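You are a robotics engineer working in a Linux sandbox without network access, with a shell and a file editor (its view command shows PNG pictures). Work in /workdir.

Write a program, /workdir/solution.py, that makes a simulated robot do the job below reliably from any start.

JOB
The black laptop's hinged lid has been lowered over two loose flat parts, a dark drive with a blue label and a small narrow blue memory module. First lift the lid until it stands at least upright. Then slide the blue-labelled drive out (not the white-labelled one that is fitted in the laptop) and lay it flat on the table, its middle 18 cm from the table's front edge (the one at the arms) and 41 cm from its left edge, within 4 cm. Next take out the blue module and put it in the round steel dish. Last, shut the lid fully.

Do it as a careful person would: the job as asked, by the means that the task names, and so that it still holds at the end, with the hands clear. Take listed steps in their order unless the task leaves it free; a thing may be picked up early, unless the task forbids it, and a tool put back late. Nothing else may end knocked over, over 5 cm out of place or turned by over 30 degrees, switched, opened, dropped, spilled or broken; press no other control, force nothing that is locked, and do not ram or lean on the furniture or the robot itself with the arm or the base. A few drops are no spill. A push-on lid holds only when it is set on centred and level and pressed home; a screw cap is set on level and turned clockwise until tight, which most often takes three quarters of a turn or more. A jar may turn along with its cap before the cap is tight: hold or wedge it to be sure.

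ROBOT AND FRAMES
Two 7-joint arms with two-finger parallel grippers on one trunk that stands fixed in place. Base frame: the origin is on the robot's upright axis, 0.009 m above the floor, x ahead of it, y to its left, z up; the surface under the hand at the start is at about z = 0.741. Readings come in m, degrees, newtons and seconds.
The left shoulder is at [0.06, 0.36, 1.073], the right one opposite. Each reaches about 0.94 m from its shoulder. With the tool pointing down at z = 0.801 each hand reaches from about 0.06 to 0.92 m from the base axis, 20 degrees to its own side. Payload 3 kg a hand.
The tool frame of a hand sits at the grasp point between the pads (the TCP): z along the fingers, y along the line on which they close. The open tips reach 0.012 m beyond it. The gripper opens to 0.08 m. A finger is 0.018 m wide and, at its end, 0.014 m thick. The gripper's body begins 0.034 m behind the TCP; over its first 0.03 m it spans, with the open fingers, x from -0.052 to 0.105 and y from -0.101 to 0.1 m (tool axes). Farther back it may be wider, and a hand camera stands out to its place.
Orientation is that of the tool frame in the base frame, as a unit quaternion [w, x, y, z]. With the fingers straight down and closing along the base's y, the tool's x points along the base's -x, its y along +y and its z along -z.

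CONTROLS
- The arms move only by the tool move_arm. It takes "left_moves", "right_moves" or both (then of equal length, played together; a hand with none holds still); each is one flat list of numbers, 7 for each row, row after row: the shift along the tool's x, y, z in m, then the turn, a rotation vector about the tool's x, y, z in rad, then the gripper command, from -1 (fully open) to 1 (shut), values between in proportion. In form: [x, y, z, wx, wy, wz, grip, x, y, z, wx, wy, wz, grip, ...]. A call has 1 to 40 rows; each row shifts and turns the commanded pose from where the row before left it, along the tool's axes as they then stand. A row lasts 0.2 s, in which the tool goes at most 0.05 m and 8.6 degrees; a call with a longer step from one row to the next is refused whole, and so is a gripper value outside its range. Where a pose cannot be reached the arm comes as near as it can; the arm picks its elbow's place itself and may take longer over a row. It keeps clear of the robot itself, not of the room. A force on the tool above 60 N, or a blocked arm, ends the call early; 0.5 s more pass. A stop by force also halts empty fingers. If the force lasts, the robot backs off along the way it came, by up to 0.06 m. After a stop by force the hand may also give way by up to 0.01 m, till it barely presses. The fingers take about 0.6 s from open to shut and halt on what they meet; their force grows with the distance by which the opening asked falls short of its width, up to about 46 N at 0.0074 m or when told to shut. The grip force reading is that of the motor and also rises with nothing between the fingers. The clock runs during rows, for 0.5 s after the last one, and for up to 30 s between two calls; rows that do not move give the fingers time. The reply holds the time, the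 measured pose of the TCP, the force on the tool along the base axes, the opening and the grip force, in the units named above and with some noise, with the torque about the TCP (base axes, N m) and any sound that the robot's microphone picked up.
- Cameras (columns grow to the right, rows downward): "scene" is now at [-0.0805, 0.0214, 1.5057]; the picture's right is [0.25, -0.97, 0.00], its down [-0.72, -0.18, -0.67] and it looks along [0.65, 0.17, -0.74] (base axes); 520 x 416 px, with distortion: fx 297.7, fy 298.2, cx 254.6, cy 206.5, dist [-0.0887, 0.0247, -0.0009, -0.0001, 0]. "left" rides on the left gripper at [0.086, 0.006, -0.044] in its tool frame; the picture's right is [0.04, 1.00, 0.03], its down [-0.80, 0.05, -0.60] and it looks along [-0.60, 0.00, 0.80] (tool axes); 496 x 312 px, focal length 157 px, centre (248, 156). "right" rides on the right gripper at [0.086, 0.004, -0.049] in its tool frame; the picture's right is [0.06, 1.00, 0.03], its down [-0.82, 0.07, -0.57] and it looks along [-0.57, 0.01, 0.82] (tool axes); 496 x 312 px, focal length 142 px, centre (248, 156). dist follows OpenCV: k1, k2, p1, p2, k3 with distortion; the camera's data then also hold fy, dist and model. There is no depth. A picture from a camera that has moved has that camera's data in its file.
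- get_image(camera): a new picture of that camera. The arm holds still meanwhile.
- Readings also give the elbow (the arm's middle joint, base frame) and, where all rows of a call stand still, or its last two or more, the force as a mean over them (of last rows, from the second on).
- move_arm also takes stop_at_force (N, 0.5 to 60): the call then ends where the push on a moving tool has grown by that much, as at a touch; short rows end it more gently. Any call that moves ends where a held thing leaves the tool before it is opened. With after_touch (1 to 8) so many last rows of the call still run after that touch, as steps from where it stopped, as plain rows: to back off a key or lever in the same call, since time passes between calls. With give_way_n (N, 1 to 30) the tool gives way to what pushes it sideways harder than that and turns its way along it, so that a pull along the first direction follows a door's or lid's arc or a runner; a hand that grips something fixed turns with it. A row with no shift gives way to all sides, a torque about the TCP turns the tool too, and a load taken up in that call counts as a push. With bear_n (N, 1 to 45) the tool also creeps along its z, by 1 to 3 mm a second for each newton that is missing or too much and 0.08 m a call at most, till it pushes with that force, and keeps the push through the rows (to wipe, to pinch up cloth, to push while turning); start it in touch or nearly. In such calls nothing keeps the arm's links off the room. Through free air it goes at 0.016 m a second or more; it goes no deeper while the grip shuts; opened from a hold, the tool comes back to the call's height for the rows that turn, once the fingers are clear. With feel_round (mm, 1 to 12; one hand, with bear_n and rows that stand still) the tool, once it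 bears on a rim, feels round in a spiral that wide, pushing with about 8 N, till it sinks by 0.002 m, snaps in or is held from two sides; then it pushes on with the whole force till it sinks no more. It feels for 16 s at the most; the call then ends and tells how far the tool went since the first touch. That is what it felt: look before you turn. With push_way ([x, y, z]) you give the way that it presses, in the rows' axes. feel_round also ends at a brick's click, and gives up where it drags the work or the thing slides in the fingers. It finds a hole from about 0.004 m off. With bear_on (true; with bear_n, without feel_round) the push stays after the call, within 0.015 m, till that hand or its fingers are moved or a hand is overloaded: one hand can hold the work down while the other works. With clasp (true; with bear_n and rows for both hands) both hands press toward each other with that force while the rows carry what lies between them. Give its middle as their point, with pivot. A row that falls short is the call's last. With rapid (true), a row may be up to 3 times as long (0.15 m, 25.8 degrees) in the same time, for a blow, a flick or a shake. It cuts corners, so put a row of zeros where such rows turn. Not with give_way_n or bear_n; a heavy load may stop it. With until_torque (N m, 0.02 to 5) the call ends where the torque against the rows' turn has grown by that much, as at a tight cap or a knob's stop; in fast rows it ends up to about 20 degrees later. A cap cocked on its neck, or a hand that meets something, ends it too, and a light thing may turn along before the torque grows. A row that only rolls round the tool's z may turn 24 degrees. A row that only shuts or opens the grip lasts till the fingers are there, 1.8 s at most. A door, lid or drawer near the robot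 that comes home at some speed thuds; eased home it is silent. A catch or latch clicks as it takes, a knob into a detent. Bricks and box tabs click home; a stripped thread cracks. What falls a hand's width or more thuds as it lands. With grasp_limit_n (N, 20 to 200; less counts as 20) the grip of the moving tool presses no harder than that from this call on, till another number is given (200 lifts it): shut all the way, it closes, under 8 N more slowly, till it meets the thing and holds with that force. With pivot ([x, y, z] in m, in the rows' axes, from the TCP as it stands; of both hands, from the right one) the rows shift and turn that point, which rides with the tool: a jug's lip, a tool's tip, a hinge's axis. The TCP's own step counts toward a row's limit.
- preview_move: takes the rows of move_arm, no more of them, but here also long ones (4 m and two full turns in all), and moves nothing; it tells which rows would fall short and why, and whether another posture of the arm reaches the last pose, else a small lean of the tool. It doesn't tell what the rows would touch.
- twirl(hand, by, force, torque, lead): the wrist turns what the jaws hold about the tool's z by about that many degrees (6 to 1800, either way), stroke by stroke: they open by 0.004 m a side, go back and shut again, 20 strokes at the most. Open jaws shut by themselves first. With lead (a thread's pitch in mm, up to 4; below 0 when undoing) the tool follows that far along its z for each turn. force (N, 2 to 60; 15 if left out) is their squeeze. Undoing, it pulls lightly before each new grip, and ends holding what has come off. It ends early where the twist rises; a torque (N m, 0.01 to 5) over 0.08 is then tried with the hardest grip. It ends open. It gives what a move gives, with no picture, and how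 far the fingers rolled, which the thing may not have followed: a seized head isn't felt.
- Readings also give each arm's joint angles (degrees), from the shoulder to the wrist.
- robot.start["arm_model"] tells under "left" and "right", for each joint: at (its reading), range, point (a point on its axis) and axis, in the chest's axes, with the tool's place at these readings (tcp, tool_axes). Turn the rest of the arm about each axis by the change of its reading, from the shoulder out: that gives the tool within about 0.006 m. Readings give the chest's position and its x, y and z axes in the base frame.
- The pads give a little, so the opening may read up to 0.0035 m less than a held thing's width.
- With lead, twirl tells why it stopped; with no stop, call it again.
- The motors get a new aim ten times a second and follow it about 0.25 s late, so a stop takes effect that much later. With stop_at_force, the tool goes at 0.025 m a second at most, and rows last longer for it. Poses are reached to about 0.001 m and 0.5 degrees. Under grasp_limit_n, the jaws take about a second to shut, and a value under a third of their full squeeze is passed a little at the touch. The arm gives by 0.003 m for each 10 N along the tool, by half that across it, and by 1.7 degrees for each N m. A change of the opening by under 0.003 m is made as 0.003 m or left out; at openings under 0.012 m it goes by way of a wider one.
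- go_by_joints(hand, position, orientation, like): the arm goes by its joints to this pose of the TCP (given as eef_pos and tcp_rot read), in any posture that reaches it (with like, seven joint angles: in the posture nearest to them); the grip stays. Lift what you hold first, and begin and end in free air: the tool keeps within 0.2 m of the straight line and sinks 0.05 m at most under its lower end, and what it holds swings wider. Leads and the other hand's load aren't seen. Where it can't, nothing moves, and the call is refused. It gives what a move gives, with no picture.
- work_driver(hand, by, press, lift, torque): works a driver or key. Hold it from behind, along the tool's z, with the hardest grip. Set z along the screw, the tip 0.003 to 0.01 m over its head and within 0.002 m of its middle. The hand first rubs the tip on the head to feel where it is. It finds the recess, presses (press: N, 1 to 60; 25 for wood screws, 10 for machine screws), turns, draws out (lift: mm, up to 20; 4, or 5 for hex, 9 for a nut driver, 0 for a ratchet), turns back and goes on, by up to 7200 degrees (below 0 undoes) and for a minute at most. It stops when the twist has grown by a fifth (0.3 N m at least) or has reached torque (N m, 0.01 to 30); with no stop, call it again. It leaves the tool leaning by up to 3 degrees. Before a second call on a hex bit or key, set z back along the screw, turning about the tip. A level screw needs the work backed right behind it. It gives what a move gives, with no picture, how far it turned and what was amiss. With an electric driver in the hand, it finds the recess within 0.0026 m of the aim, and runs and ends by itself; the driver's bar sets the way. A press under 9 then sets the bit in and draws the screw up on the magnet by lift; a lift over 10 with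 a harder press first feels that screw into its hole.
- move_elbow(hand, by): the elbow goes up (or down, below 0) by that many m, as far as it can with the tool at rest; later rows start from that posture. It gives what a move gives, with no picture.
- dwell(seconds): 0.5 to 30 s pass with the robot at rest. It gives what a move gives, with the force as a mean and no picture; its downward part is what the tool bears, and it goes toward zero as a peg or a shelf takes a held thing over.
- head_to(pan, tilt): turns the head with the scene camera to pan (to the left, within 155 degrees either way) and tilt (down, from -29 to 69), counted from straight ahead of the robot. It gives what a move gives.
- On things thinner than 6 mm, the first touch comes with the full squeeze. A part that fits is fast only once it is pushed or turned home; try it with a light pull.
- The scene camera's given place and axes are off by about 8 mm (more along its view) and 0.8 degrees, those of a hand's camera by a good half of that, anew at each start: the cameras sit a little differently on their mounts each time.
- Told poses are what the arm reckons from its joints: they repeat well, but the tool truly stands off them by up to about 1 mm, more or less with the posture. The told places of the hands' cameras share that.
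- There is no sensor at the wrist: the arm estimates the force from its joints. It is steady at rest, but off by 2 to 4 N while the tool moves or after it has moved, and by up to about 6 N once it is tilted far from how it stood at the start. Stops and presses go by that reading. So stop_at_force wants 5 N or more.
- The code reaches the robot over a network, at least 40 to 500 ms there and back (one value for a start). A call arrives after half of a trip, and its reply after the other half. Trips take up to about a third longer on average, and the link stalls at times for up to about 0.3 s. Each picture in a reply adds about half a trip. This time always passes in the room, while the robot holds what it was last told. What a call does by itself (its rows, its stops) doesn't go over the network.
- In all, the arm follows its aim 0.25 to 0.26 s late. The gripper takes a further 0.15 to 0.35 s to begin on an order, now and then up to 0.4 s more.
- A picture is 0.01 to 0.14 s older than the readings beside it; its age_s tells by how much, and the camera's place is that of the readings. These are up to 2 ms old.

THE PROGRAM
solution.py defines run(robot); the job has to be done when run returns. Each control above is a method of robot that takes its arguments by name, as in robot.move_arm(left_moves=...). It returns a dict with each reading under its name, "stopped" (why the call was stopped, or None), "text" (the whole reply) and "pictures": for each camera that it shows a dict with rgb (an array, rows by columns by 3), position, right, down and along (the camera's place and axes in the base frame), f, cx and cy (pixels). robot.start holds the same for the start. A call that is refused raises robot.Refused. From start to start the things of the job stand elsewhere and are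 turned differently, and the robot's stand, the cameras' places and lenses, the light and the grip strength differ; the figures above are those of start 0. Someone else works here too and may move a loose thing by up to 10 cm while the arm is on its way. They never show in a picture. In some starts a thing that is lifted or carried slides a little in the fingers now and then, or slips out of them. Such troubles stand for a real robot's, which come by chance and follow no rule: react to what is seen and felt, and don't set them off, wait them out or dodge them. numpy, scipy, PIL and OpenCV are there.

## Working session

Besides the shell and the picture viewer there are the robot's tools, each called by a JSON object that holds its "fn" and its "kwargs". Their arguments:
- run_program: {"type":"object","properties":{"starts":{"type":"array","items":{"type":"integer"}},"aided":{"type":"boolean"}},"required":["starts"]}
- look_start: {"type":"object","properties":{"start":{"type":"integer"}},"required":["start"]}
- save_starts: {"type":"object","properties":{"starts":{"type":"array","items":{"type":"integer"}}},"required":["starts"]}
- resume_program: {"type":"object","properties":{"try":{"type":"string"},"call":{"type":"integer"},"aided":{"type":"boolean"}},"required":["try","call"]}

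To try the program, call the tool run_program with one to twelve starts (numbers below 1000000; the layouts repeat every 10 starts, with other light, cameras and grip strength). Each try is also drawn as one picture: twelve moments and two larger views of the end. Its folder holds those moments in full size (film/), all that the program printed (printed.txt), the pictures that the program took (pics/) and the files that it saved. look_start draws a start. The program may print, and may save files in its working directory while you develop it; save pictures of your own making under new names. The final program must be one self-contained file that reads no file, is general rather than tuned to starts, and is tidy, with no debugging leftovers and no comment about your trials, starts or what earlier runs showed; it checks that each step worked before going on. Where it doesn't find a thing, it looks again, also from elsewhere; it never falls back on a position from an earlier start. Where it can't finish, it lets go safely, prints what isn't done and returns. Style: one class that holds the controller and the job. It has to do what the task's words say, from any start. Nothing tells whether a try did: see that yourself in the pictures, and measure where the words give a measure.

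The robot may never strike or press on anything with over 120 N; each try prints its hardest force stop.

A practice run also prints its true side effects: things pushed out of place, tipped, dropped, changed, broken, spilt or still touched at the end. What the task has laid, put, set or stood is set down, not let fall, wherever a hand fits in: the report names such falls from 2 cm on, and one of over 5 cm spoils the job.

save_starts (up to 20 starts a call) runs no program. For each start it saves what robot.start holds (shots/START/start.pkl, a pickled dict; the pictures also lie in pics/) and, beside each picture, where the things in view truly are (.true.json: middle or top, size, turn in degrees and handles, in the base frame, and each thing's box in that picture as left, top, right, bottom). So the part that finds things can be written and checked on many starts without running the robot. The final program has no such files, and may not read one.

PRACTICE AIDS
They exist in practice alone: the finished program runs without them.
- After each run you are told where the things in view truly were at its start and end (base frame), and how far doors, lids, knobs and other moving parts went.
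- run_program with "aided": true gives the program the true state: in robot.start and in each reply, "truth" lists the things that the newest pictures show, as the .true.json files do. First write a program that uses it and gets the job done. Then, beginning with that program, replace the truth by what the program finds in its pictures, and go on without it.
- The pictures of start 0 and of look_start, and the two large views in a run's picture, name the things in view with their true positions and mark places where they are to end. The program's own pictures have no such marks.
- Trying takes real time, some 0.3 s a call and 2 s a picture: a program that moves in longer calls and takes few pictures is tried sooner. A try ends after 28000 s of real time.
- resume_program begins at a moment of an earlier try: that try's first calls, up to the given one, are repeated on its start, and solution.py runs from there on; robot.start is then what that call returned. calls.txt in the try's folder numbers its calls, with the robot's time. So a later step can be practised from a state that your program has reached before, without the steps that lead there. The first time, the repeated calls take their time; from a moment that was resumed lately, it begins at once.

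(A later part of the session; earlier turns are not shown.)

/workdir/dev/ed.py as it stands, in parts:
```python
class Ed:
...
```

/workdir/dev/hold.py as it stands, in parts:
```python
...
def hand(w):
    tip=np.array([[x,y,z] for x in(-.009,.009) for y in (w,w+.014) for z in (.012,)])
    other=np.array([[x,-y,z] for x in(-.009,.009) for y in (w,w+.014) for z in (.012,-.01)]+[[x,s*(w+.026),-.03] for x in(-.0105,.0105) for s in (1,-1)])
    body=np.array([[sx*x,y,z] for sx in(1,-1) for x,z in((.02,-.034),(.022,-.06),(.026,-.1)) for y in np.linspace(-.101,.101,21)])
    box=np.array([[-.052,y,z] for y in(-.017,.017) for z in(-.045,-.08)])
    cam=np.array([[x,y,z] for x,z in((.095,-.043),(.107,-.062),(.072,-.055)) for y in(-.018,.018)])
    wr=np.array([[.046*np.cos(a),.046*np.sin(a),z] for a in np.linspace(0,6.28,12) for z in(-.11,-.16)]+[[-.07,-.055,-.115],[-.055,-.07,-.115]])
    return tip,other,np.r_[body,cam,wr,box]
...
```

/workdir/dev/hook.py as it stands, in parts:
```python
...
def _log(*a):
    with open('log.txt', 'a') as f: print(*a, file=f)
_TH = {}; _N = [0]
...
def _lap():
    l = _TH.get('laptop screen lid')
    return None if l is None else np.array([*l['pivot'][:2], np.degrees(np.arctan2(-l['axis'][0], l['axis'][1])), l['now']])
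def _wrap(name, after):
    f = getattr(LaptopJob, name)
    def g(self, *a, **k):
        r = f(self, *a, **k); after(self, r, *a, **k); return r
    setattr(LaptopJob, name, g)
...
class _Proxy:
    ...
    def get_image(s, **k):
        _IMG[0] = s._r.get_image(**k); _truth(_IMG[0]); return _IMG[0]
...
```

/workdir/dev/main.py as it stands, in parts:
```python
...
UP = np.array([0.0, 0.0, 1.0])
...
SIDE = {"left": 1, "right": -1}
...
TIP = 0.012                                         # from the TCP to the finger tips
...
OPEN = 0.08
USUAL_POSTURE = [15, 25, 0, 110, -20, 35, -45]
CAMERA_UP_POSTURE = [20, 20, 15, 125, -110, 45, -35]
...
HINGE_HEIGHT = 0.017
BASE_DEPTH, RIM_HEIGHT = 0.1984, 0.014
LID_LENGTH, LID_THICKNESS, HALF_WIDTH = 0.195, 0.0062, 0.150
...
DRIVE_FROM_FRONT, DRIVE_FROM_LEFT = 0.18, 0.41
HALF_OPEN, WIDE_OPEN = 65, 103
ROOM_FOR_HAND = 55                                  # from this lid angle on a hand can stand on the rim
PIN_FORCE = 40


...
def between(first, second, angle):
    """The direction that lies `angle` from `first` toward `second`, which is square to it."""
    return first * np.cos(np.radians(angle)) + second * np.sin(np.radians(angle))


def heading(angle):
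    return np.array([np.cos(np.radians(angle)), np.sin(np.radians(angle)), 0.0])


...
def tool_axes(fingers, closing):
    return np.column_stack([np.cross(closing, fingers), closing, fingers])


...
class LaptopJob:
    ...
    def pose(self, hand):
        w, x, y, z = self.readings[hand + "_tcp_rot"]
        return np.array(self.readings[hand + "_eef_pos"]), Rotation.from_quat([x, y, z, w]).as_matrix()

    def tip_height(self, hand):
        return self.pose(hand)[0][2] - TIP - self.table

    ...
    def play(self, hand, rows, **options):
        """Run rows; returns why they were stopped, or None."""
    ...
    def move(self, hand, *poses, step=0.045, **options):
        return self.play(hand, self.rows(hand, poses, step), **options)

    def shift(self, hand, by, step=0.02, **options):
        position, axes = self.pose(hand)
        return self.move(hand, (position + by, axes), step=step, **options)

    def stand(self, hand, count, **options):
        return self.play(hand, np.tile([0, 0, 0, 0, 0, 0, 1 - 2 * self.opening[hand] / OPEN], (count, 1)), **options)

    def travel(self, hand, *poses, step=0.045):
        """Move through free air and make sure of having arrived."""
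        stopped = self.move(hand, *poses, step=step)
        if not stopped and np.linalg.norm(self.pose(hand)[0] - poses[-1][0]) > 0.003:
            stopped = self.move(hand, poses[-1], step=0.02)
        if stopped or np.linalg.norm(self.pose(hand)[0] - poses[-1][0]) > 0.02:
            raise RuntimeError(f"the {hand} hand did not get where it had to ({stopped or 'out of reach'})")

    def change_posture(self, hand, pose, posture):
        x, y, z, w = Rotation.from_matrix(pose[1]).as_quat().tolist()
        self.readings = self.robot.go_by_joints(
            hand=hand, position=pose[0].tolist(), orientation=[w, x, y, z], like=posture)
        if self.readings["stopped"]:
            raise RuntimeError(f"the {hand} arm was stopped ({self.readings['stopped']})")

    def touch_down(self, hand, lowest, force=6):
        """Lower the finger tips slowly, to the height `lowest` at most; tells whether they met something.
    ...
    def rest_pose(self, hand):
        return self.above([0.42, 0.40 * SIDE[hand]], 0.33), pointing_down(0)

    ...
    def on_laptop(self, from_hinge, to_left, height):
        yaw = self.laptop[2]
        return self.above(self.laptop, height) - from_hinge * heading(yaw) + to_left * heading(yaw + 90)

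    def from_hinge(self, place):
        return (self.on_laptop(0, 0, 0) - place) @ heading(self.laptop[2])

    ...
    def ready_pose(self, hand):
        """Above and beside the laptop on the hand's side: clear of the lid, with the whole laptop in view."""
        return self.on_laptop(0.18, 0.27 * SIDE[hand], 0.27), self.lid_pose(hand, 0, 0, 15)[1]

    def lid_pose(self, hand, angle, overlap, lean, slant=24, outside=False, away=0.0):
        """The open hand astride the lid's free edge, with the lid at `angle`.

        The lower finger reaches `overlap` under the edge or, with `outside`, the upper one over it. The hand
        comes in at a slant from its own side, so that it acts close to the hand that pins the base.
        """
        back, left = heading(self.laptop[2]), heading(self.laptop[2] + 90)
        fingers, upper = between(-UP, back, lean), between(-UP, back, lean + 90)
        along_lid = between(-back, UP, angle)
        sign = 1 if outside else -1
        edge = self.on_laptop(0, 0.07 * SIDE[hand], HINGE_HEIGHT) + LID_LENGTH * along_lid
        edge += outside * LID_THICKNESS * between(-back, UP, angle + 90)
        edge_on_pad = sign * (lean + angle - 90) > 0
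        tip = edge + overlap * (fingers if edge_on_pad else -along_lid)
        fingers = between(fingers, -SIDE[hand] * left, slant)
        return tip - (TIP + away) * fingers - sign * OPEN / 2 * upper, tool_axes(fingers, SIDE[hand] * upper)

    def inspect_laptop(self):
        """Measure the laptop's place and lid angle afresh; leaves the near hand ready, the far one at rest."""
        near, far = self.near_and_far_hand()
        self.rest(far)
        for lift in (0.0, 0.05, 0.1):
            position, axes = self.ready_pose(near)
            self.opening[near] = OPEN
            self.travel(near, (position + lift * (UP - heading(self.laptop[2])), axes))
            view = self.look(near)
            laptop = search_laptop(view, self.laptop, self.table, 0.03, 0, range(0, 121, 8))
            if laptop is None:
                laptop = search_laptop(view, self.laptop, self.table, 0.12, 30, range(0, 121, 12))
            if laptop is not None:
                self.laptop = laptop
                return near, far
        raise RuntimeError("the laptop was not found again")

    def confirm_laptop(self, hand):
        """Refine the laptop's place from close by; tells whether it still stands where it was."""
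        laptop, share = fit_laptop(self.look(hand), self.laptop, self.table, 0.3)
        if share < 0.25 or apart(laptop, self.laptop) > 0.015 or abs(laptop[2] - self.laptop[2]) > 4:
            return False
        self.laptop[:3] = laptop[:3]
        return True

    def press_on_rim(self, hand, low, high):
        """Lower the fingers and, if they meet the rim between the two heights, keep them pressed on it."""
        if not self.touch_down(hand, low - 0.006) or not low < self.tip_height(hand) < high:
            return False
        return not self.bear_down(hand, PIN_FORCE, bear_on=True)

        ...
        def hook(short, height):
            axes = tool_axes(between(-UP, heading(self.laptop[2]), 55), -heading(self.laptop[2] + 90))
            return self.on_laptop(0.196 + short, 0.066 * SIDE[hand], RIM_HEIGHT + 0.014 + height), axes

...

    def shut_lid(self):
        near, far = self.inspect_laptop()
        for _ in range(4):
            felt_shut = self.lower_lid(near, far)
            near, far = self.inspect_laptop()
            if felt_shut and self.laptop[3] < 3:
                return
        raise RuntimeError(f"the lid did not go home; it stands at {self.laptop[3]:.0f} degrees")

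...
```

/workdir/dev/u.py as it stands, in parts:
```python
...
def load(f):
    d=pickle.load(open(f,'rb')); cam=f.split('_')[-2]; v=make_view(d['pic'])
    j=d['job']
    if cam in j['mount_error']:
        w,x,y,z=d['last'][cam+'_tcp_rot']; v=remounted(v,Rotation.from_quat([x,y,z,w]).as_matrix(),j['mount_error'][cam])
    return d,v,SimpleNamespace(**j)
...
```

```bash
cd /workdir && cat dev/x1.py && cat dev/hook.py && cat dev/ed.py dev/sm.py dev/lg.sh
```

```text
# ---- experiment
def _state(s, tag):
    s.robot.get_image(camera='scene'); o = _TH.get('opened laptop', {})
    _log(tag, _lap().round(3), 'tilt', o.get('tilt'), 'pivz', _TH['laptop screen lid']['pivot'][2], 'axz', _TH['laptop screen lid']['axis'][2], *[f"{h[0]}{s.readings[h+'_ft_force']} tip{s.tip_height(h)*1e3:.1f} d{s.from_hinge(s.pose(h)[0])*1e3:.0f}" for h in SIDE])
def _lp(s, h, a, ov, lean, lat, slant=24, **k):
    p, R = s.lid_pose(h, a, ov, lean, slant, **k)
    return p + (lat - .07) * SIDE[h] * heading(s.laptop[2] + 90), R
def _swing(s, h, poses):
    rows = s.rows(h, poses, step=0.008)
    for piece in np.array_split(rows, 1 + len(rows) // 5):
        r = s.play(h, piece); _state(s, 'S')
        if r: _log(r); return
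def run(robot):
    _truth(robot.start); s = LaptopJob(_Proxy(robot)); s.laptop = _lap(); s.table = _TH['table front strip']['top'][2]
    for h in SIDE: s.rest(h)
    near, far = s.near_and_far_hand()
    s.travel(near, s.ready_pose(near))
    def hook(short, height):
        back = heading(s.laptop[2])
        axes = Rotation.from_rotvec(np.radians(3) * SIDE[far] * back).as_matrix() @ tool_axes(between(-UP, back, 55), -heading(s.laptop[2] + 90))
        return s.on_laptop(0.196 + short, 0.0, RIM_HEIGHT + 0.014 + height), axes
    s.change_posture(far, hook(0.08, 0.17), CAMERA_UP_POSTURE)
    _log(s.readings[far + '_joint angles'])
    s.travel(far, hook(0.05, 0.03)); s.travel(far, hook(0.02, 0.012), hook(0, 0.008), step=0.02)
    s.touch_down(far, 0.002); _state(s, 'touch')
    s.bear_down(far, 45, bear_on=True); _state(s, 'pin')
    s.travel(near, _lp(s, near, 10, .02, 47, .125, away=.06))
    _log(s.move(near, _lp(s, near, 10, .02, 47, .125), stop_at_force=10))
    _swing(s, near, [_lp(s, near, a, o, 47, .125) for a, o in np.linspace([10, .02], [52, .012], 8)[1:]])
    s.move(near, _lp(s, near, 40, .012, 47, .125), step=.008); _state(s, 'eased')
    _log(s.move(near, _lp(s, near, 40, .012, 42, .065), step=.008)); _state(s, 'over')
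    _swing(s, near, [_lp(s, near, a, o, l, .065) for a, o, l in np.linspace([40, .012, 42], [105, .016, 56], 12)[1:]])
    s.move(near, _lp(s, near, 90, .016, 56, .065), step=.008); _state(s, 'eased')
    s.leave_lid(near); s.unpin(far); _state(s, 'end')


# ---- development hook (not part of the final program)
import pickle as _pk, time as _tm
np.set_printoptions(precision=4, suppress=True, linewidth=200)
def _log(*a):
    with open('log.txt', 'a') as f: print(*a, file=f)
_TH = {}; _N = [0]
def _truth(rep):
    for x in rep.get('truth') or []: _TH[x['name']] = x
def _lap():
    l = _TH.get('laptop screen lid')
    return None if l is None else np.array([*l['pivot'][:2], np.degrees(np.arctan2(-l['axis'][0], l['axis'][1])), l['now']])
def _wrap(name, after):
    f = getattr(LaptopJob, name)
    def g(self, *a, **k):
        r = f(self, *a, **k); after(self, r, *a, **k); return r
    setattr(LaptopJob, name, g)
def _play(s, r, h, rows, **k):
    R = s.readings; _truth(R)
    extra = [l[:150] for l in R['text'].split('\n') if not l.startswith(('left', 'right', 'time', 'chest', 'head', 'stop', 'truth'))]
    _log(f" t{R['time']} {h[0]} p{s.pose(h)[0]} tip{s.tip_height(h)*1e3:.1f} F{R[h+'_ft_force']} w{R[h+'_grip_width']}", *[x for x in k if x != 'push_way'], ('TOUCH' if 'changed by as' in r else r[:110]) if r else '', extra or '')
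_wrap('play', _play)
_IMG = [None]
class _Proxy:
    def __init__(s, r): s._r = r
    def __getattr__(s, n): return getattr(s._r, n)
    def get_image(s, **k):
        _IMG[0] = s._r.get_image(**k); _truth(_IMG[0]); return _IMG[0]
def run(robot):
    _truth(robot.start)
    LaptopJob(_Proxy(robot)).run()
def _look(s, v, cam):
    R = s.readings
    _pk.dump({'pic': _IMG[0]['pictures'][cam], 'truth': dict(_TH), 'last': {k: x for k, x in R.items() if k != 'pictures'}, 'job': {k: x for k, x in vars(s).items() if k not in ('robot', 'readings')}}, open(f'p{_N[0]:02d}_{cam}_x.pkl', 'wb')); _N[0] += 1
_wrap('look', _look)
def _e(s): return '' if _lap() is None else np.round((s.laptop - _lap()) * [1e3, 1e3, 1, 1], 1)
_wrap('inspect_laptop', lambda s, r: _log(f'inspect p{_N[0]-1}', r[0], s.laptop, 'err', _e(s), 'share', round(max(_SH[-6:]), 2)))
_wrap('confirm_laptop', lambda s, r, h: _log(f'confirm p{_N[0]-1}', r, 'err', _e(s), 'share', round(_SH[-1], 2)))
_wrap('survey', lambda s, r: _log('survey', round(s.table, 4), s.drive_goal, s.dish, _TH.get('table front strip', {}).get('top')))
_wrap('see_part', lambda s, r, h, p, *a: _log(f'see p{_N[0]-1}', p.name, r and (r[0], round(r[1], 1)), [_TH.get({'drive': 'solid state drive', 'module': 'blue memory module'}[p.name], {}).get(k) for k in ('centre', 'yaw', 'tilt')], 'dish', s.dish[:2]))
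for _n in ('press_on_rim', 'swing_lid', 'lower_lid', 'pick', 'carry', 'lean_to_reach'):
    _wrap(_n, lambda s, r, h, *a, _n=_n: _log(_n, h, r, f'tip{s.tip_height(h)*1e3:.1f}', s.readings[h + '_ft_force'], s.readings[h + '_grip_width']))
_SH = []; _fl = fit_laptop
def fit_laptop(*a):
    r = _fl(*a); _SH.append(float(r[1])); return r
class Ed:
    def __init__(s,f='/workdir/dev/main.py'): s.f=f; s.s=open(f).read()
    def __call__(s,a,b):
        assert s.s.count(a)==1,(s.s.count(a),a)
        s.s=s.s.replace(a,b); open(s.f,'w').write(s.s)
import sys,re
for r in sys.argv[1:]:
    o=[]
    for l in open(r+'/log.txt'):
        w=l.split()
        if l.startswith('inspect'):
            m=re.search(r'\[(.*?)\] err (\[(.*?)\])?',l); e=[float(x) for x in m[3].split()] if m[3] else [0]*4
            o.append(f"I{w[2][0]}{float(m[1].split()[3]):.0f}"+(f"(e{e} {w[1]})" if max(abs(e[0]),abs(e[1]))>6 or abs(e[2])>1.6 or abs(e[3])>2 else '')+(f"(sh{w[-1]} {w[1]})" if float(w[-1])<.68 else ''))
        elif l.startswith('confirm'):
            m=re.search(r'err (\[(.*?)\])?',l); e=[float(x) for x in m[2].split()] if m[2] else [0]*4
            if w[2]!='True' or float(w[-1])<.4 or max(abs(e[0]),abs(e[1]))>3.5: o.append(f'C{w[2]}({w[1]} {e} {w[-1]})')
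        elif l.startswith('press_on'): o.append('pin'+w[3][3:]+('' if w[2]=='True' else 'FAIL'))
        elif l.startswith('swing'):
            F=eval(re.search(r'\[.*\]',l)[0]); o.append('sw%.0fN'%sum(f*f for f in F)**.5+('' if w[2]=='True' else 'FAIL'))
        elif l.startswith('see') and w[3]=='None': o.append(f'no-{w[2][0]}({w[1]})')
        elif l.startswith('lean') and w[2]!='0': o.append('lean'+w[2])
        elif l.startswith('pick'): o.append(f'pk{w[1][0]}{w[3][3:]}'+('' if w[2]=='True' else f'FAIL(w{w[-1]})'))
        elif l.startswith('carry'): o.append('ok' if w[2]=='True' else 'SLIP')
        elif l.startswith('lower_lid'): o.append('shut' if w[2]=='True' else 'NOTSHUT')
        elif l.startswith(' t') and 'stopped' in l and ('left the tool' not in l or 'stop_at' in l): o.append('!'+w[0]+l[l.index('):')+2:][:22])
    print(r.split('start')[1]+':',*o)
#!/bin/bash
sed 's/ \[\]$//; s/stopped in row \([0-9]*\)[^:]*: the force on the tool changed by as much.*/STOP\1/; s/, /,/g; s/ q \[[^]]*\]//; s/left/L/; s/right/R/' $1/log.txt | sed "s/ \\['stops so far.*//" | sed -n "${2:-1,\$}p" | cut -c1-${3:-230}
```

```bash
cd /workdir && dev/lg.sh runs/015_start33 '1,$' 200 | grep -v '^ t' ; echo; dev/lg.sh runs/015_start19 '1,$' 200 | grep -v '^ t'; ls runs/015_start33; tail -12 runs/015_start33/calls.txt | cut -c1-160
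```

```text
[2.1,17.5,26.4,123.6,-134.1,21.5,-46.3]
touch [  0.867  -0.023 -16.26   14.9  ] tilt 0 pivz 0.765 axz 0.0 l[-0.5,0.1,2.2] tip15.9 d195 r[-1.1,0.5,1.4] tip257.3 d180
pin [  0.867  -0.023 -16.26   14.8  ] tilt 0 pivz 0.765 axz 0.0 l[-3.3,2.0,46.1] tip12.6 d196 r[-1.2,0.4,1.4] tip257.9 d181
None
S [  0.87   -0.021 -15.154  14.5  ] tilt 0 pivz 0.766 axz -0.01 l[1.8,1.5,47.4] tip13.7 d193 r[-6.2,-0.5,-35.0] tip81.6 d152
S [  0.871  -0.02  -15.005  21.8  ] tilt 1 pivz 0.767 axz -0.01 l[3.6,-0.7,47.6] tip14.5 d193 r[-5.4,1.3,-37.9] tip106.8 d143
S [  0.873  -0.019 -14.452  29.   ] tilt 1 pivz 0.768 axz -0.02 l[7.0,-2.5,46.6] tip15.7 d191 r[-9.3,2.3,-36.8] tip130.6 d130
S [  0.874  -0.018 -13.897  36.   ] tilt 1 pivz 0.769 axz -0.02 l[9.1,-4.4,46.2] tip16.6 d190 r[-10.9,4.0,-38.3] tip151.8 d115
S [  0.876  -0.016 -13.339  42.   ] tilt 1 pivz 0.769 axz -0.03 l[11.6,-7.3,44.2] tip17.0 d188 r[-13.1,8.1,-39.0] tip167.5 d100
eased [  0.869  -0.022 -15.154  42.   ] tilt 3 pivz 0.774 axz 0.0 l[1.6,-1.6,42.4] tip12.7 d194 r[-1.2,4.5,-35.3] tip164.2 d116
None
over [  0.872  -0.015 -14.452  42.1  ] tilt 0 pivz 0.765 axz 0.0 l[8.0,1.9,43.9] tip12.5 d192 r[-1.0,-0.8,2.6] tip170.1 d118
S [  0.88   -0.012 -12.653  42.5  ] tilt 0 pivz 0.765 axz 0.0 l[21.8,-8.0,38.7] tip12.7 d186 r[-29.9,3.1,-23.0] tip169.1 d105
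S [  0.882  -0.011 -12.653  50.6  ] tilt 0 pivz 0.765 axz 0.0 l[24.3,-9.5,39.5] tip12.5 d184 r[-37.3,7.4,-14.5] tip188.1 d84
S [  0.882  -0.011 -12.095  59.9  ] tilt 0 pivz 0.765 axz 0.0 l[26.2,-11.7,38.0] tip12.5 d184 r[-40.9,9.8,-4.8] tip206.1 d58
S [  0.882  -0.011 -12.095  69.6  ] tilt 0 pivz 0.765 axz 0.0 l[27.8,-12.8,37.6] tip12.7 d184 r[-43.5,13.6,6.7] tip219.8 d31
S [  0.883  -0.011 -12.095  77.6  ] tilt 0 pivz 0.765 axz 0.0 l[28.9,-13.5,37.3] tip12.7 d183 r[-41.8,17.0,15.5] tip227.7 d7
S [  0.883  -0.011 -12.095  85.3  ] tilt 0 pivz 0.765 axz 0.0 l[29.2,-14.1,37.4] tip12.7 d183 r[-37.6,19.6,23.1] tip231.9 d-17
S [  0.883  -0.011 -12.095  93.5  ] tilt 0 pivz 0.765 axz 0.0 l[28.8,-13.8,37.8] tip12.7 d183 r[-43.9,7.2,4.8] tip214.7 d-42
eased [  0.878  -0.012 -12.779  93.6  ] tilt 0 pivz 0.765 axz 0.0 l[15.9,-5.2,43.3] tip12.3 d187 r[-1.0,-1.5,2.6] tip223.8 d-31
end [  0.872  -0.014 -13.897  93.6  ] tilt 0 pivz 0.765 axz 0.0 l[0.3,0.3,0.7] tip29.5 d222 r[-1.5,0.0,1.6] tip258.5 d180

[-0.1,18.3,27.0,123.9,-127.8,25.4,-49.1]
touch [ 0.891 -0.035  9.181 14.9  ] tilt 0 pivz 0.76 axz 0.0 l[-0.4,1.2,-1.7] tip257.8 d180 r[1.5,-1.3,2.0] tip14.5 d195
pin [ 0.891 -0.035  9.181 14.8  ] tilt 0 pivz 0.76 axz 0.0 l[0.2,1.3,-1.9] tip258.6 d181 r[3.2,-2.6,45.2] tip12.2 d196
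None
S [ 0.891 -0.035  9.181 17.1  ] tilt 0 pivz 0.76 axz 0.0 l[-8.7,-0.6,-22.8] tip87.2 d154 r[5.0,-0.3,45.7] tip12.0 d195
S [ 0.891 -0.035  9.181 25.3  ] tilt 0 pivz 0.76 axz 0.0 l[-8.8,-1.3,-21.8] tip113.3 d144 r[6.1,-0.3,44.1] tip12.0 d195
S [ 0.891 -0.035  9.181 33.3  ] tilt 0 pivz 0.76 axz 0.0 l[-10.7,0.4,-20.1] tip136.8 d130 r[5.1,-0.3,45.5] tip12.0 d195
S [ 0.891 -0.035  9.181 41.   ] tilt 0 pivz 0.76 axz 0.0 l[-10.0,-0.3,-22.0] tip157.9 d114 r[5.3,-1.2,45.0] tip12.0 d195
S [ 0.892 -0.036  8.616 47.8  ] tilt 0 pivz 0.76 axz 0.0 l[-10.8,1.8,-26.7] tip172.9 d97 r[7.0,0.2,44.8] tip11.7 d194
eased [ 0.892 -0.036  8.616 47.8  ] tilt 0 pivz 0.76 axz 0.0 l[-1.4,0.3,-2.2] tip172.1 d117 r[7.9,0.7,43.1] tip11.7 d194
None
over [ 0.892 -0.036  8.616 47.8  ] tilt 0 pivz 0.76 axz 0.0 l[-1.7,1.8,0.0] tip156.0 d120 r[7.5,0.3,43.5] tip11.7 d194
S [ 0.892 -0.036  8.616 47.8  ] tilt 0 pivz 0.76 axz 0.0 l[-13.8,2.2,-8.7] tip175.7 d100 r[7.6,0.6,43.2] tip11.7 d194
S [ 0.892 -0.036  8.616 56.1  ] tilt 0 pivz 0.76 axz 0.0 l[-23.4,0.4,-9.4] tip192.3 d80 r[8.7,0.7,42.6] tip11.7 d194
S [ 0.892 -0.036  8.616 66.4  ] tilt 0 pivz 0.76 axz 0.0 l[-24.4,1.4,-5.9] tip207.8 d53 r[8.8,0.7,42.8] tip11.7 d194
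S [ 0.893 -0.036  8.616 76.8  ] tilt 0 pivz 0.76 axz 0.0 l[-23.5,-0.9,-2.7] tip218.9 d23 r[9.5,1.5,41.8] tip11.7 d194
S [ 0.893 -0.036  8.616 87.   ] tilt 0 pivz 0.76 axz 0.0 l[-22.8,0.2,-0.3] tip223.7 d-7 r[8.8,0.8,42.9] tip11.7 d194
S [ 0.893 -0.036  8.616 95.   ] tilt 0 pivz 0.76 axz 0.0 l[-21.4,-1.0,-0.2] tip222.9 d-30 r[10.2,1.4,41.6] tip11.7 d194
S [  0.893  -0.036   8.616 103.8  ] tilt 0 pivz 0.76 axz 0.0 l[-21.8,-1.3,2.6] tip221.1 d-56 r[10.1,0.7,42.3] tip11.6 d193
eased [  0.893  -0.036   8.616 103.9  ] tilt 0 pivz 0.76 axz 0.0 l[-1.4,0.9,-2.2] tip218.6 d-18 r[8.8,0.7,42.5] tip11.5 d193
end [  0.893  -0.036   8.616 104.   ] tilt 0 pivz 0.76 axz 0.0 l[-0.6,1.4,-1.1] tip257.4 d180 r[1.2,0.7,1.9] tip30.6 d223
calls.txt
film
film.png
log.txt
pics
printed.txt
solution.py
38 47.0 s move_arm
39 47.1 s get_image
40 48.5 s move_arm
41 48.5 s get_image
42 50.0 s move_arm
43 50.0 s get_image
44 51.8 s move_arm
45 53.6 s move_arm
46 56.1 s move_arm
47 57.3 s move_arm
48 58.2 s move_arm
49 58.3 s get_image
```

```bash
cd /workdir && python - <<'E'
import json
t=json.load(open('shots/3/pics/000_scene.true.json')) if __import__('os').path.exists('shots/3/pics/000_scene.true.json') else None
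print(json.dumps(t)[:3500])
E
cat dev/u.py; cat dev/lib.py | head -60; cat dev/ik5.py
```

```text
{"time_s": 0.0, "things": [{"name": "laptop screen lid", "centre": [0.778, 0.003, 0.794], "handles": [[0.689, 0.029, 0.818]], "moves": "turns", "axis": [0.28, 0.96, 0.0], "pivot": [0.867, -0.023, 0.765], "now": 15.0, "shut_open": [0.0, 130.0], "box": [246, 110, 348, 158]}, {"name": "solid state drive", "centre": [0.714, -0.069, 0.762], "size": [0.07, 0.1, 0.007], "yaw": 38.0, "tilt": 1, "foot_top_z": [0.758, 0.766], "box": [299, 149, 332, 166]}, {"name": "table front strip", "top": [0.4, -0.374, 0.748], "size": [1.24, 0.22], "yaw": -93.0}, {"name": "steel screw dish", "centre": [0.456, 0.103, 0.759], "size": [0.118, 0.115, 0.023], "yaw": -63.0, "tilt": 0, "foot_top_z": [0.748, 0.771], "box": [231, 190, 274, 224]}, {"name": "clear purple screwdriver", "centre": [0.68, 0.202, 0.753], "size": [0.135, 0.014, 0.014], "yaw": 19.0, "tilt": 2, "foot_top_z": [0.744, 0.762], "box": [232, 140, 240, 167]}, {"name": "tweezer leaf", "centre": [0.626, -0.222, 0.753], "moves": "turns", "axis": [-1.0, 0.03, 0.0], "pivot": [0.625, -0.279, 0.749], "now": -0.0, "shut_open": [0.0, 3.0], "box": [344, 178, 384, 186]}, {"name": "steel tweezers", "centre": [0.626, -0.217, 0.749], "size": [0.125, 0.008, 0.001], "yaw": 88.0, "tilt": 0, "foot_top_z": [0.748, 0.749], "box": [343, 179, 384, 187]}]}
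import sys,pickle,glob,numpy as np,cv2
sys.path.insert(0,'/workdir/dev')
from main import *
from PIL import Image
np.set_printoptions(precision=4,suppress=True,linewidth=200)
def load(f):
    d=pickle.load(open(f,'rb')); cam=f.split('_')[-2]; v=make_view(d['pic'])
    j=d['job']
    if cam in j['mount_error']:
        w,x,y,z=d['last'][cam+'_tcp_rot']; v=remounted(v,Rotation.from_quat([x,y,z,w]).as_matrix(),j['mount_error'][cam])
    return d,v,SimpleNamespace(**j)
def truelap(d):
    l=d['truth'].get('laptop screen lid')
    return np.array([*l['pivot'][:2], np.degrees(np.arctan2(-l['axis'][0], l['axis'][1])), l['now']])
def canvas(d,s=3,g=0.7):
    im=(255*(np.asarray(d['pic']['rgb'])/255.)**g).astype('uint8')
    return cv2.resize(im,None,fx=s,fy=s,interpolation=cv2.INTER_CUBIC)
def dots(im,px,c,s=3):
    for p in px: cv2.circle(im,(int((p[0]+.5)*s),int((p[1]+.5)*s)),2,c,-1)
import numpy as np, pickle
from scipy.spatial.transform import Rotation as Rot
def log(*a):
    with open('log.txt','a') as f: print(*a,file=f)
UP=np.array([0,0,1.])
def unit(v):
    v=np.asarray(v,float); return v/np.linalg.norm(v)
def q2R(q): return Rot.from_quat([q[1],q[2],q[3],q[0]]).as_matrix()
def R2q(R):
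    x,y,z,w=Rot.from_matrix(R).as_quat(); return [float(w),float(x),float(y),float(z)]
def turn(axis,deg): return Rot.from_rotvec(unit(axis)*np.radians(deg)).as_matrix()
def frame(z,y):
    z=unit(z); y=unit(np.asarray(y,float)-z*np.dot(y,z)); return np.column_stack([np.cross(y,z),y,z])
class Arm:
    def __init__(s,m,chest):
        s.at=np.radians(m['at']); s.lo,s.hi=np.radians(m['range']).T
        s.pt=np.array(m['point'])+chest; s.ax=np.array([unit(a) for a in m['axis']])
        s.tcp=np.array(m['tcp'])+chest; s.R=np.array(m['tool_axes']).T
    def fk(s,q):
        R=np.eye(3); t=np.zeros(3); P=[];A=[]
        Rs=Rot.from_rotvec(s.ax*(q-s.at)[:,None]).as_matrix()
        for i in range(7):
            P.append(R@s.pt[i]+t); A.append(R@s.ax[i])
            t=t+R@(s.pt[i]-Rs[i]@s.pt[i]); R=R@Rs[i]
        return R@s.tcp+t,R@s.R,np.array(P),np.array(A)
    def ik(s,p,R,q,n=150):
        q=np.array(q,float)
        for k in range(n):
            a,B,P,A=s.fk(q)
            e=np.r_[p-a,0.3*Rot.from_matrix(R@B.T).as_rotvec()]
            if np.linalg.norm(e)<1e-4: break
            J=np.r_[np.cross(A,a-P).T,0.3*A.T]
            dq=J.T@np.linalg.solve(J@J.T+1e-4*np.eye(6),e)
            dq*=min(1,0.2/np.abs(dq).max())
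            q=np.clip(q+dq,s.lo,s.hi)
        return q,np.linalg.norm(e)
class Ctl:
    def __init__(s,robot):
        s.r=robot; s.last=robot.start; s.grip={'left':-1.,'right':-1.}; s.th={}; s.note(robot.start); s.n=0
    def note(s,rep):
        t=rep.get('truth')
        if t:
            if isinstance(t,dict): t=t.get('things',t)
            for x in t: s.th[x['name']]=x
        if 'left_eef_pos' in rep: s.last=rep
        return rep
    def pose(s,h): return np.array(s.last[h+'_eef_pos']),q2R(s.last[h+'_tcp_rot'])
    def rows(s,h,way,grip=None,step=0.045,ang=8.0):
        if grip is not None: s.grip[h]=grip
        p,R=s.pose(h); out=[]
        for p1,R1 in way:
            p1=np.array(p1,float); R1=R if R1 is None else R1
            w=Rot.from_matrix(R.T@R1).as_rotvec()
            n=int(max(1,np.ceil(np.linalg.norm(p1-p)/step),np.ceil(np.degrees(np.linalg.norm(w))/ang)))
            d=(p1-p)/n; dR=Rot.from_rotvec(w/n).as_matrix()
            for i in range(n):
                out.append([*(R.T@d),*(w/n),s.grip[h]]); R=R@dR
            p=p1
        return out
    def go(s,h,way,grip=None,step=0.045,ang=8.0,wait=0,**kw):
from u import *
import json,lib
st=pickle.load(open('shots/0/start.pkl','rb'))
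A={h:lib.Arm(st['arm_model'][h],np.array([0,0,1.073])) for h in SIDE}
def job(k):
    th={}
    for f in glob.glob(f'shots/{k}/**/*.true.json',recursive=True):
        t=json.load(open(f)); t=t.get('things',t) if isinstance(t,dict) else t
        for x in t: th[x['name']]=x
    J=LaptopJob.__new__(LaptopJob); J.laptop=truelap({'truth':th}); J.table=th['table front strip']['top'][2]; return J,th
if __name__=='__main__':
  for k in range(10):
    J,th=job(k); near,far=J.near_and_far_hand(); o=[]
    for h in ([far] if k not in (2,3,9) else [far,near]):
        axes = tool_axes(between(-UP, heading(J.laptop[2]), 55), -heading(J.laptop[2] + 90))
        q,e=A[h].ik(J.on_laptop(.276,0,.2),axes,np.radians(CAMERA_UP_POSTURE),400)
        q,e2=A[h].ik(J.on_laptop(.196,0,.0),axes,q,400)
        o+=[h,np.degrees(q).round().astype(int),round(e,3),round(e2,3)]
    print(k,J.laptop.round(2)[:3],*o)
  d=pickle.load(open(glob.glob('runs/014_start31/p09*')[0],'rb'))
  for n,x in d['truth'].items():
      if 'speaker' in n or n in('memory module','hard drive','laptop screen lid'): print({k:v for k,v in x.items() if k!='box'})
  print(d['job']['table'],list(d['truth']))
```

```bash
cd /workdir && python dev/ik5.py | tail -8; ls -la dev/m.png; cat dev/mp.py | head -30
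```

```text
8 [0.86 0.03 1.15] right [  23   54   14   95 -124   38  -41] 0.0 0.0
9 [ 0.89 -0.04  9.18] right [  13   52   13   98 -147   29  -32] 0.0 0.0 left [  28   62   14   81 -106   44  -51] 0.0 0.0
{'name': 'laptop screen lid', 'centre': [0.843, 0.115, 0.86], 'handles': [[0.863, 0.124, 0.953]], 'moves': 'turns', 'axis': [-0.4, 0.92, 0.0], 'pivot': [0.819, 0.105, 0.766], 'now': 103.5, 'shut_open': [0.0, 130.0]}
{'name': 'right laptop speaker', 'centre': [0.674, -0.023, 0.755], 'size': [0.05, 0.016, 0.008], 'yaw': -67.0, 'tilt': 0, 'foot_top_z': [0.751, 0.759]}
{'name': 'left laptop speaker', 'centre': [0.633, 0.09, 0.755], 'size': [0.05, 0.018, 0.008], 'yaw': -67.0, 'tilt': 0, 'foot_top_z': [0.751, 0.759]}
{'name': 'hard drive', 'centre': [0.743, -0.02, 0.755], 'size': [0.07, 0.1, 0.007], 'yaw': -67.0, 'tilt': 0, 'foot_top_z': [0.752, 0.759]}
{'name': 'memory module', 'centre': [0.676, 0.087, 0.756], 'size': [0.068, 0.022, 0.003], 'yaw': -67.0, 'tilt': 0, 'foot_top_z': [0.755, 0.757]}
0.7489 ['laptop screen lid', 'solid state drive', 'table front strip', 'steel screw dish', 'tweezer leaf', 'clear purple screwdriver', 'steel tweezers', 'green socket board', 'right laptop speaker', 'yellow-capped precision screwdriver', 'long black and orange screwdriver', 'left laptop speaker', 'thick black screwdriver', 'hard drive', 'memory module', 'slim pink screwdriver', 'old laptop keyboard', 'laptop top case', 'keyboard ribbon fold', 'silver foil tape', 'keyboard ribbon end', 'opened laptop', 'blue memory module', 'crumpled tissue', 'laptop battery']
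-rw-r--r-- 1 agent agent 728090 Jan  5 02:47 dev/m.png
import sys,pickle,numpy as np
from PIL import Image
out,cols,sc,g=sys.argv[1],int(sys.argv[2]),float(sys.argv[3]),float(sys.argv[4])
ims=[pickle.load(open(f,'rb'))['pic']['rgb'] for f in sys.argv[5:]]
ims=[Image.fromarray((255*(np.asarray(i)/255.)**g).astype('uint8')).resize((int(i.shape[1]*sc),int(i.shape[0]*sc)),Image.LANCZOS) for i in ims]
w=max(i.width for i in ims);h=max(i.height for i in ims)
M=Image.new('RGB',(w*cols,h*((len(ims)+cols-1)//cols)))
for k,i in enumerate(ims): M.paste(i,((k%cols)*w,(k//cols)*h))
M.save(out)
```

View /workdir/dev/m.png

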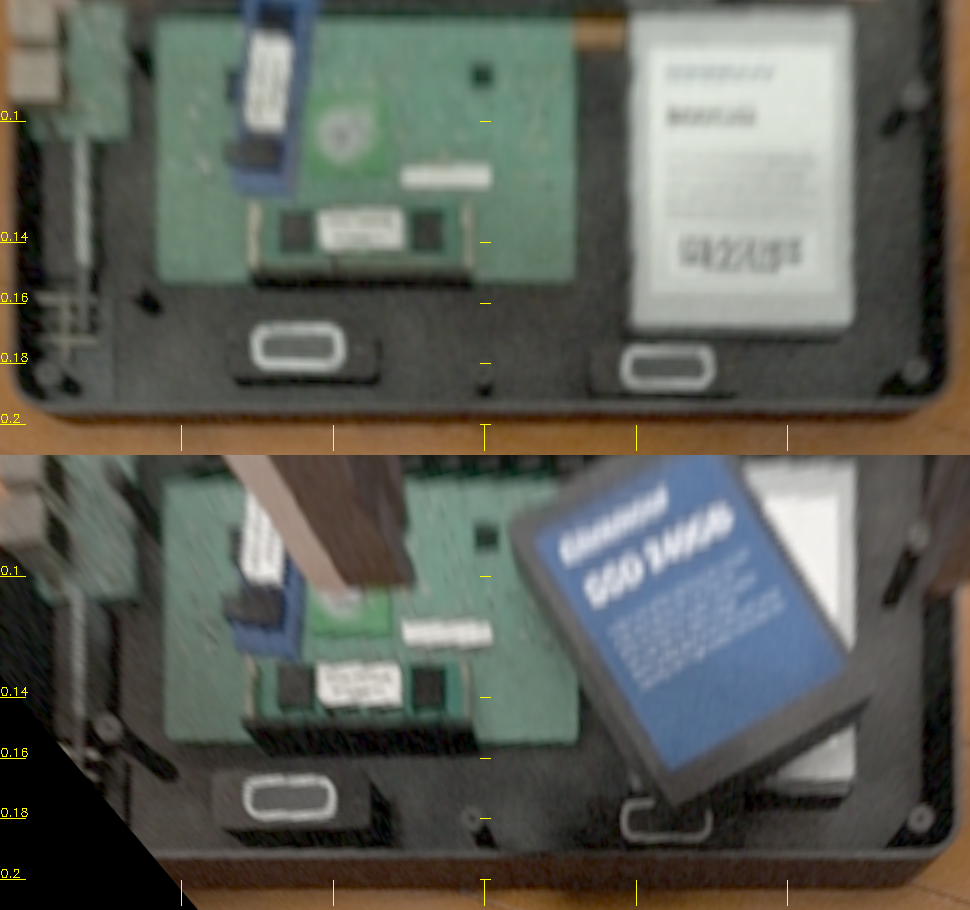

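```bash
cd /workdir && cat > /tmp/e.py <<'E'
import sys; sys.path.insert(0,'/workdir/dev')
from ed import Ed
e=Ed()
e('''HALF_OPEN, WIDE_OPEN = 65, 103
ROOM_FOR_HAND = 55                                  # from this lid angle on a hand can stand on the rim
PIN_FORCE = 40
''','''HALF_OPEN, UPRIGHT, WIDE_OPEN = 48, 90, 96
PIN_FORCE = 45
# Where the base is pinned: hooked over the front rim, or on the bare floor just behind it.
RIM = SimpleNamespace(from_hinge=0.196, height=0.015, lean=55, opening=OPEN)
FLOOR = SimpleNamespace(from_hinge=0.167, height=0.006, lean=42, opening=0.016)
''')
a=e.s.index('    def lid_pose(self'); b=e.s.index('    def inspect_laptop')
e(e.s[a:b],'''    def lid_pose(self, hand, angle, overlap, lean, aside=0.065, slant=24, outside=False, away=0.0):
        """The open hand astride the lid's free edge, `aside` from its middle, with the lid at `angle`.

        The lower finger reaches `overlap` under the edge or, with `outside`, the upper one over it. The hand
        comes in at a slant from its own side, so that it acts close to the hand that pins the base.
        """
        back, left = heading(self.laptop[2]), heading(self.laptop[2] + 90)
        fingers, upper = between(-UP, back, lean), between(-UP, back, lean + 90)
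        along_lid = between(-back, UP, angle)
        sign = 1 if outside else -1
        edge = self.on_laptop(0, aside * SIDE[hand], HINGE_HEIGHT) + LID_LENGTH * along_lid
        edge += outside * LID_THICKNESS * between(-back, UP, angle + 90)
        edge_on_pad = sign * (lean + angle - 90) > 0
        tip = edge + overlap * (fingers if edge_on_pad else -along_lid)
        fingers = between(fingers, -SIDE[hand] * left, slant)
        return tip - (TIP + away) * fingers - sign * OPEN / 2 * upper, tool_axes(fingers, SIDE[hand] * upper)

''')
a=e.s.index('    def press_on_rim(self'); b=e.s.index('    def shut_lid')
e(e.s[a:b],'''    def pin(self, hand, spot):
        """Reach in low, camera on top, and keep the fingers pressed on the base; tells whether they are."""
        def over_spot(short, height):
            back, left = heading(self.laptop[2]), heading(self.laptop[2] + 90)
            toward_other_hand = Rotation.from_rotvec(np.radians(3) * SIDE[hand] * back).as_matrix()
            axes = toward_other_hand @ tool_axes(between(-UP, back, spot.lean), -left)
            return self.on_laptop(spot.from_hinge + short, 0, TIP + height), axes

        self.change_posture(hand, over_spot(0.11, 0.18), CAMERA_UP_POSTURE)
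        self.travel(hand, over_spot(0.246 - spot.from_hinge, 0.045))
        if not self.confirm_laptop(hand):
            return False
        self.opening[hand] = spot.opening
        self.travel(hand, over_spot(0.005, 0.028), over_spot(0, spot.height + 0.008), step=0.015)
        if not self.touch_down(hand, spot.height - 0.012) or abs(self.tip_height(hand) - spot.height) > 0.005:
            return False
        return not self.bear_down(hand, PIN_FORCE, bear_on=True)

    def bear_down(self, hand, force, **options):
        way = self.pose(hand)[1].T @ between(-UP, -heading(self.laptop[2]), 12)
        return self.stand(hand, 10, bear_n=force, push_way=way.tolist(), **options)

    def unpin(self, hand):
        """Take the load off the arm, which has given under it, and draw the fingers out over the rim."""
        back = heading(self.laptop[2])
        if self.readings[hand + "_ft_force"][2] > 15:
            self.bear_down(hand, 5)
        for _ in range(5):
            if self.tip_height(hand) > RIM_HEIGHT + 0.007:
                break
            self.shift(hand, 0.01 * UP, step=0.005)
        self.shift(hand, 0.005 * UP - 0.05 * back)
        self.shift(hand, 0.03 * UP - 0.06 * back, step=0.04)
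        self.shift(hand, 0.12 * UP + 0.12 * SIDE[hand] * heading(self.laptop[2] + 90), step=0.04)
        self.opening[hand] = OPEN
        self.change_posture(hand, self.rest_pose(hand), USUAL_POSTURE)

    def ease(self, hand):
        """Give way to the force on the hand until little of it is left."""
        for _ in range(4):
            force = np.array(self.readings[hand + "_ft_force"])
            if np.linalg.norm(force) > 9:
                self.shift(hand, 0.0004 * force, step=0.008)

    def swing_lid(self, hand, pinning, pose_at, start, end):
        """Lead the lid from one angle to another, and on by as much as the arms give under the load.

        Tells whether it got there; it stops should the base get away from the pinning hand.
        """
        pinned_at = self.pose(pinning)[0]
        rows = self.rows(hand, [pose_at(angle) for angle in np.linspace(start, end, 8)], step=0.008)
        for piece in np.array_split(rows, 1 + len(rows) // 8):
            if self.play(hand, piece) or self.pose(pinning)[0][2] < pinned_at[2] - 0.005:
                self.ease(hand)
                return False
        lag = pose_at(end)[0] - self.pose(hand)[0] + self.pose(pinning)[0] - pinned_at
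        way = between(UP, heading(self.laptop[2]), end)
        self.shift(hand, (lag @ way) * way, step=0.008)
        self.ease(hand)
        return True

    def leave_lid(self, hand, outside=False):
        """Take the finger off the lid, draw the hand back along its fingers and go to the ready pose."""
        position, axes = self.pose(hand)
        eased = position + (0.012 if outside else -0.012) * SIDE[hand] * axes[:, 1]
        self.move(hand, (eased, axes), (eased - 0.05 * axes[:, 2], axes), step=0.015)
        self.travel(hand, self.ready_pose(hand))

    def raise_lid(self, near, far):
        """Raise the lid half way by its corner, beside the pinning hand, and then on from nearer its middle.

        At first the finger draws out as it goes, so its drag lifts; later it slides in and holds the hinge down.
        """
        def under_lid(angle, aside=0.065, away=0.0):
            overlap = np.interp(angle, [10, HALF_OPEN, WIDE_OPEN], [0.02, 0.012, 0.016])
            lean = np.interp(angle, [10, HALF_OPEN, WIDE_OPEN], [47, 45, 54])
            return self.lid_pose(near, angle, overlap, lean, aside, away=away)

        def under_corner(angle, away=0.0):
            return under_lid(angle, 0.125, away)

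        start = self.laptop[3] - 5
        strokes = [(under_lid, start, WIDE_OPEN)]
        if start < HALF_OPEN - 8:
            strokes = [(under_corner, start, HALF_OPEN), (under_lid, HALF_OPEN - 6, WIDE_OPEN)]
        if self.pin(far, RIM):
            first_hold = strokes[0][0]
            self.travel(near, first_hold(start, away=0.06))
            if not self.move(near, first_hold(start), stop_at_force=10):
                for stroke in strokes:
                    if not self.swing_lid(near, far, *stroke):
                        break
            self.leave_lid(near)
        self.unpin(far)

    def open_lid(self):
        for tries_left in range(5, -1, -1):
            near, far = self.inspect_laptop()
            if self.laptop[3] > UPRIGHT + (3 if tries_left > 2 else 1):
                return
            if tries_left:
                self.raise_lid(near, far)
        raise RuntimeError(f"the lid stands at only {self.laptop[3]:.0f} degrees")

    def lower_lid(self, near, far):
        """Draw the lid down and press it home; tells whether it was felt to lie on the base."""
        def on_lid(angle, away=0.0):
            overlap = np.interp(angle, [65, 100], [0.018, 0.013])
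            lean, slant = np.interp(angle, [15, 45, 70], [5, 12, 40]), np.interp(angle, [15, 45], [0, 24])
            return self.lid_pose(near, angle, overlap, lean, 0.07, slant, outside=True, away=away)

        angle = self.laptop[3]
        steep = angle > HALF_OPEN + 10
        if steep and not self.pin(far, FLOOR):
            self.unpin(far)
            return False
        self.travel(near, on_lid(angle + 8, away=0.05))
        self.move(near, on_lid(angle + 8), step=0.012)
        if steep:
            drawn = self.swing_lid(near, far, on_lid, angle, HALF_OPEN + 4)
            if not drawn:
                self.leave_lid(near, outside=True)
            self.unpin(far)
            if not drawn:
                return False
            angle = HALF_OPEN
        self.move(near, *[on_lid(a) for a in np.linspace(angle, min(angle, 5), 10)], step=0.01)
        shut_height = HINGE_HEIGHT + LID_THICKNESS
        for force in (15, 28, 40):
            self.touch_down(near, shut_height - 0.03, force)
            shut = self.tip_height(near) < shut_height
            if shut:
                break
        self.shift(near, 0.08 * UP)
        return shut

''')
E
python /tmp/e.py
python - <<'E'
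s=open('/workdir/dev/hook.py').read()
s=s.replace("'press_on_rim'","'pin'")
s+='''
_VERB = False
def _state(s, tag):
    s.robot.get_image(camera='scene'); o = _TH.get('opened laptop', {})
    _log(tag, _lap().round(3), 'tilt', o.get('tilt'), 'pivz', _TH['laptop screen lid']['pivot'][2], *[f"{h[0]}{s.readings[h+'_ft_force']}={np.linalg.norm(s.readings[h+'_ft_force']):.0f} tip{s.tip_height(h)*1e3:.1f} d{s.from_hinge(s.pose(h)[0])*1e3:.0f}" for h in SIDE])
def _verb(s, r, h, *a, **k):
    if _VERB and s.laptop is not None and max(np.linalg.norm(s.readings[x + '_ft_force']) for x in SIDE) > 14: _state(s, 'S' + h[0])
_wrap('play', _verb)
'''
open('/workdir/dev/hook.py','w').write(s)
s=open('/workdir/dev/sm.py').read().replace("l.startswith('press_on')","l.startswith('pin')")
open('/workdir/dev/sm.py','w').write(s)
E
cat dev/main.py dev/hook.py > solution.py; echo "_VERB = True" >> solution.py; python -c "import solution"
```

```text
(no output)
```

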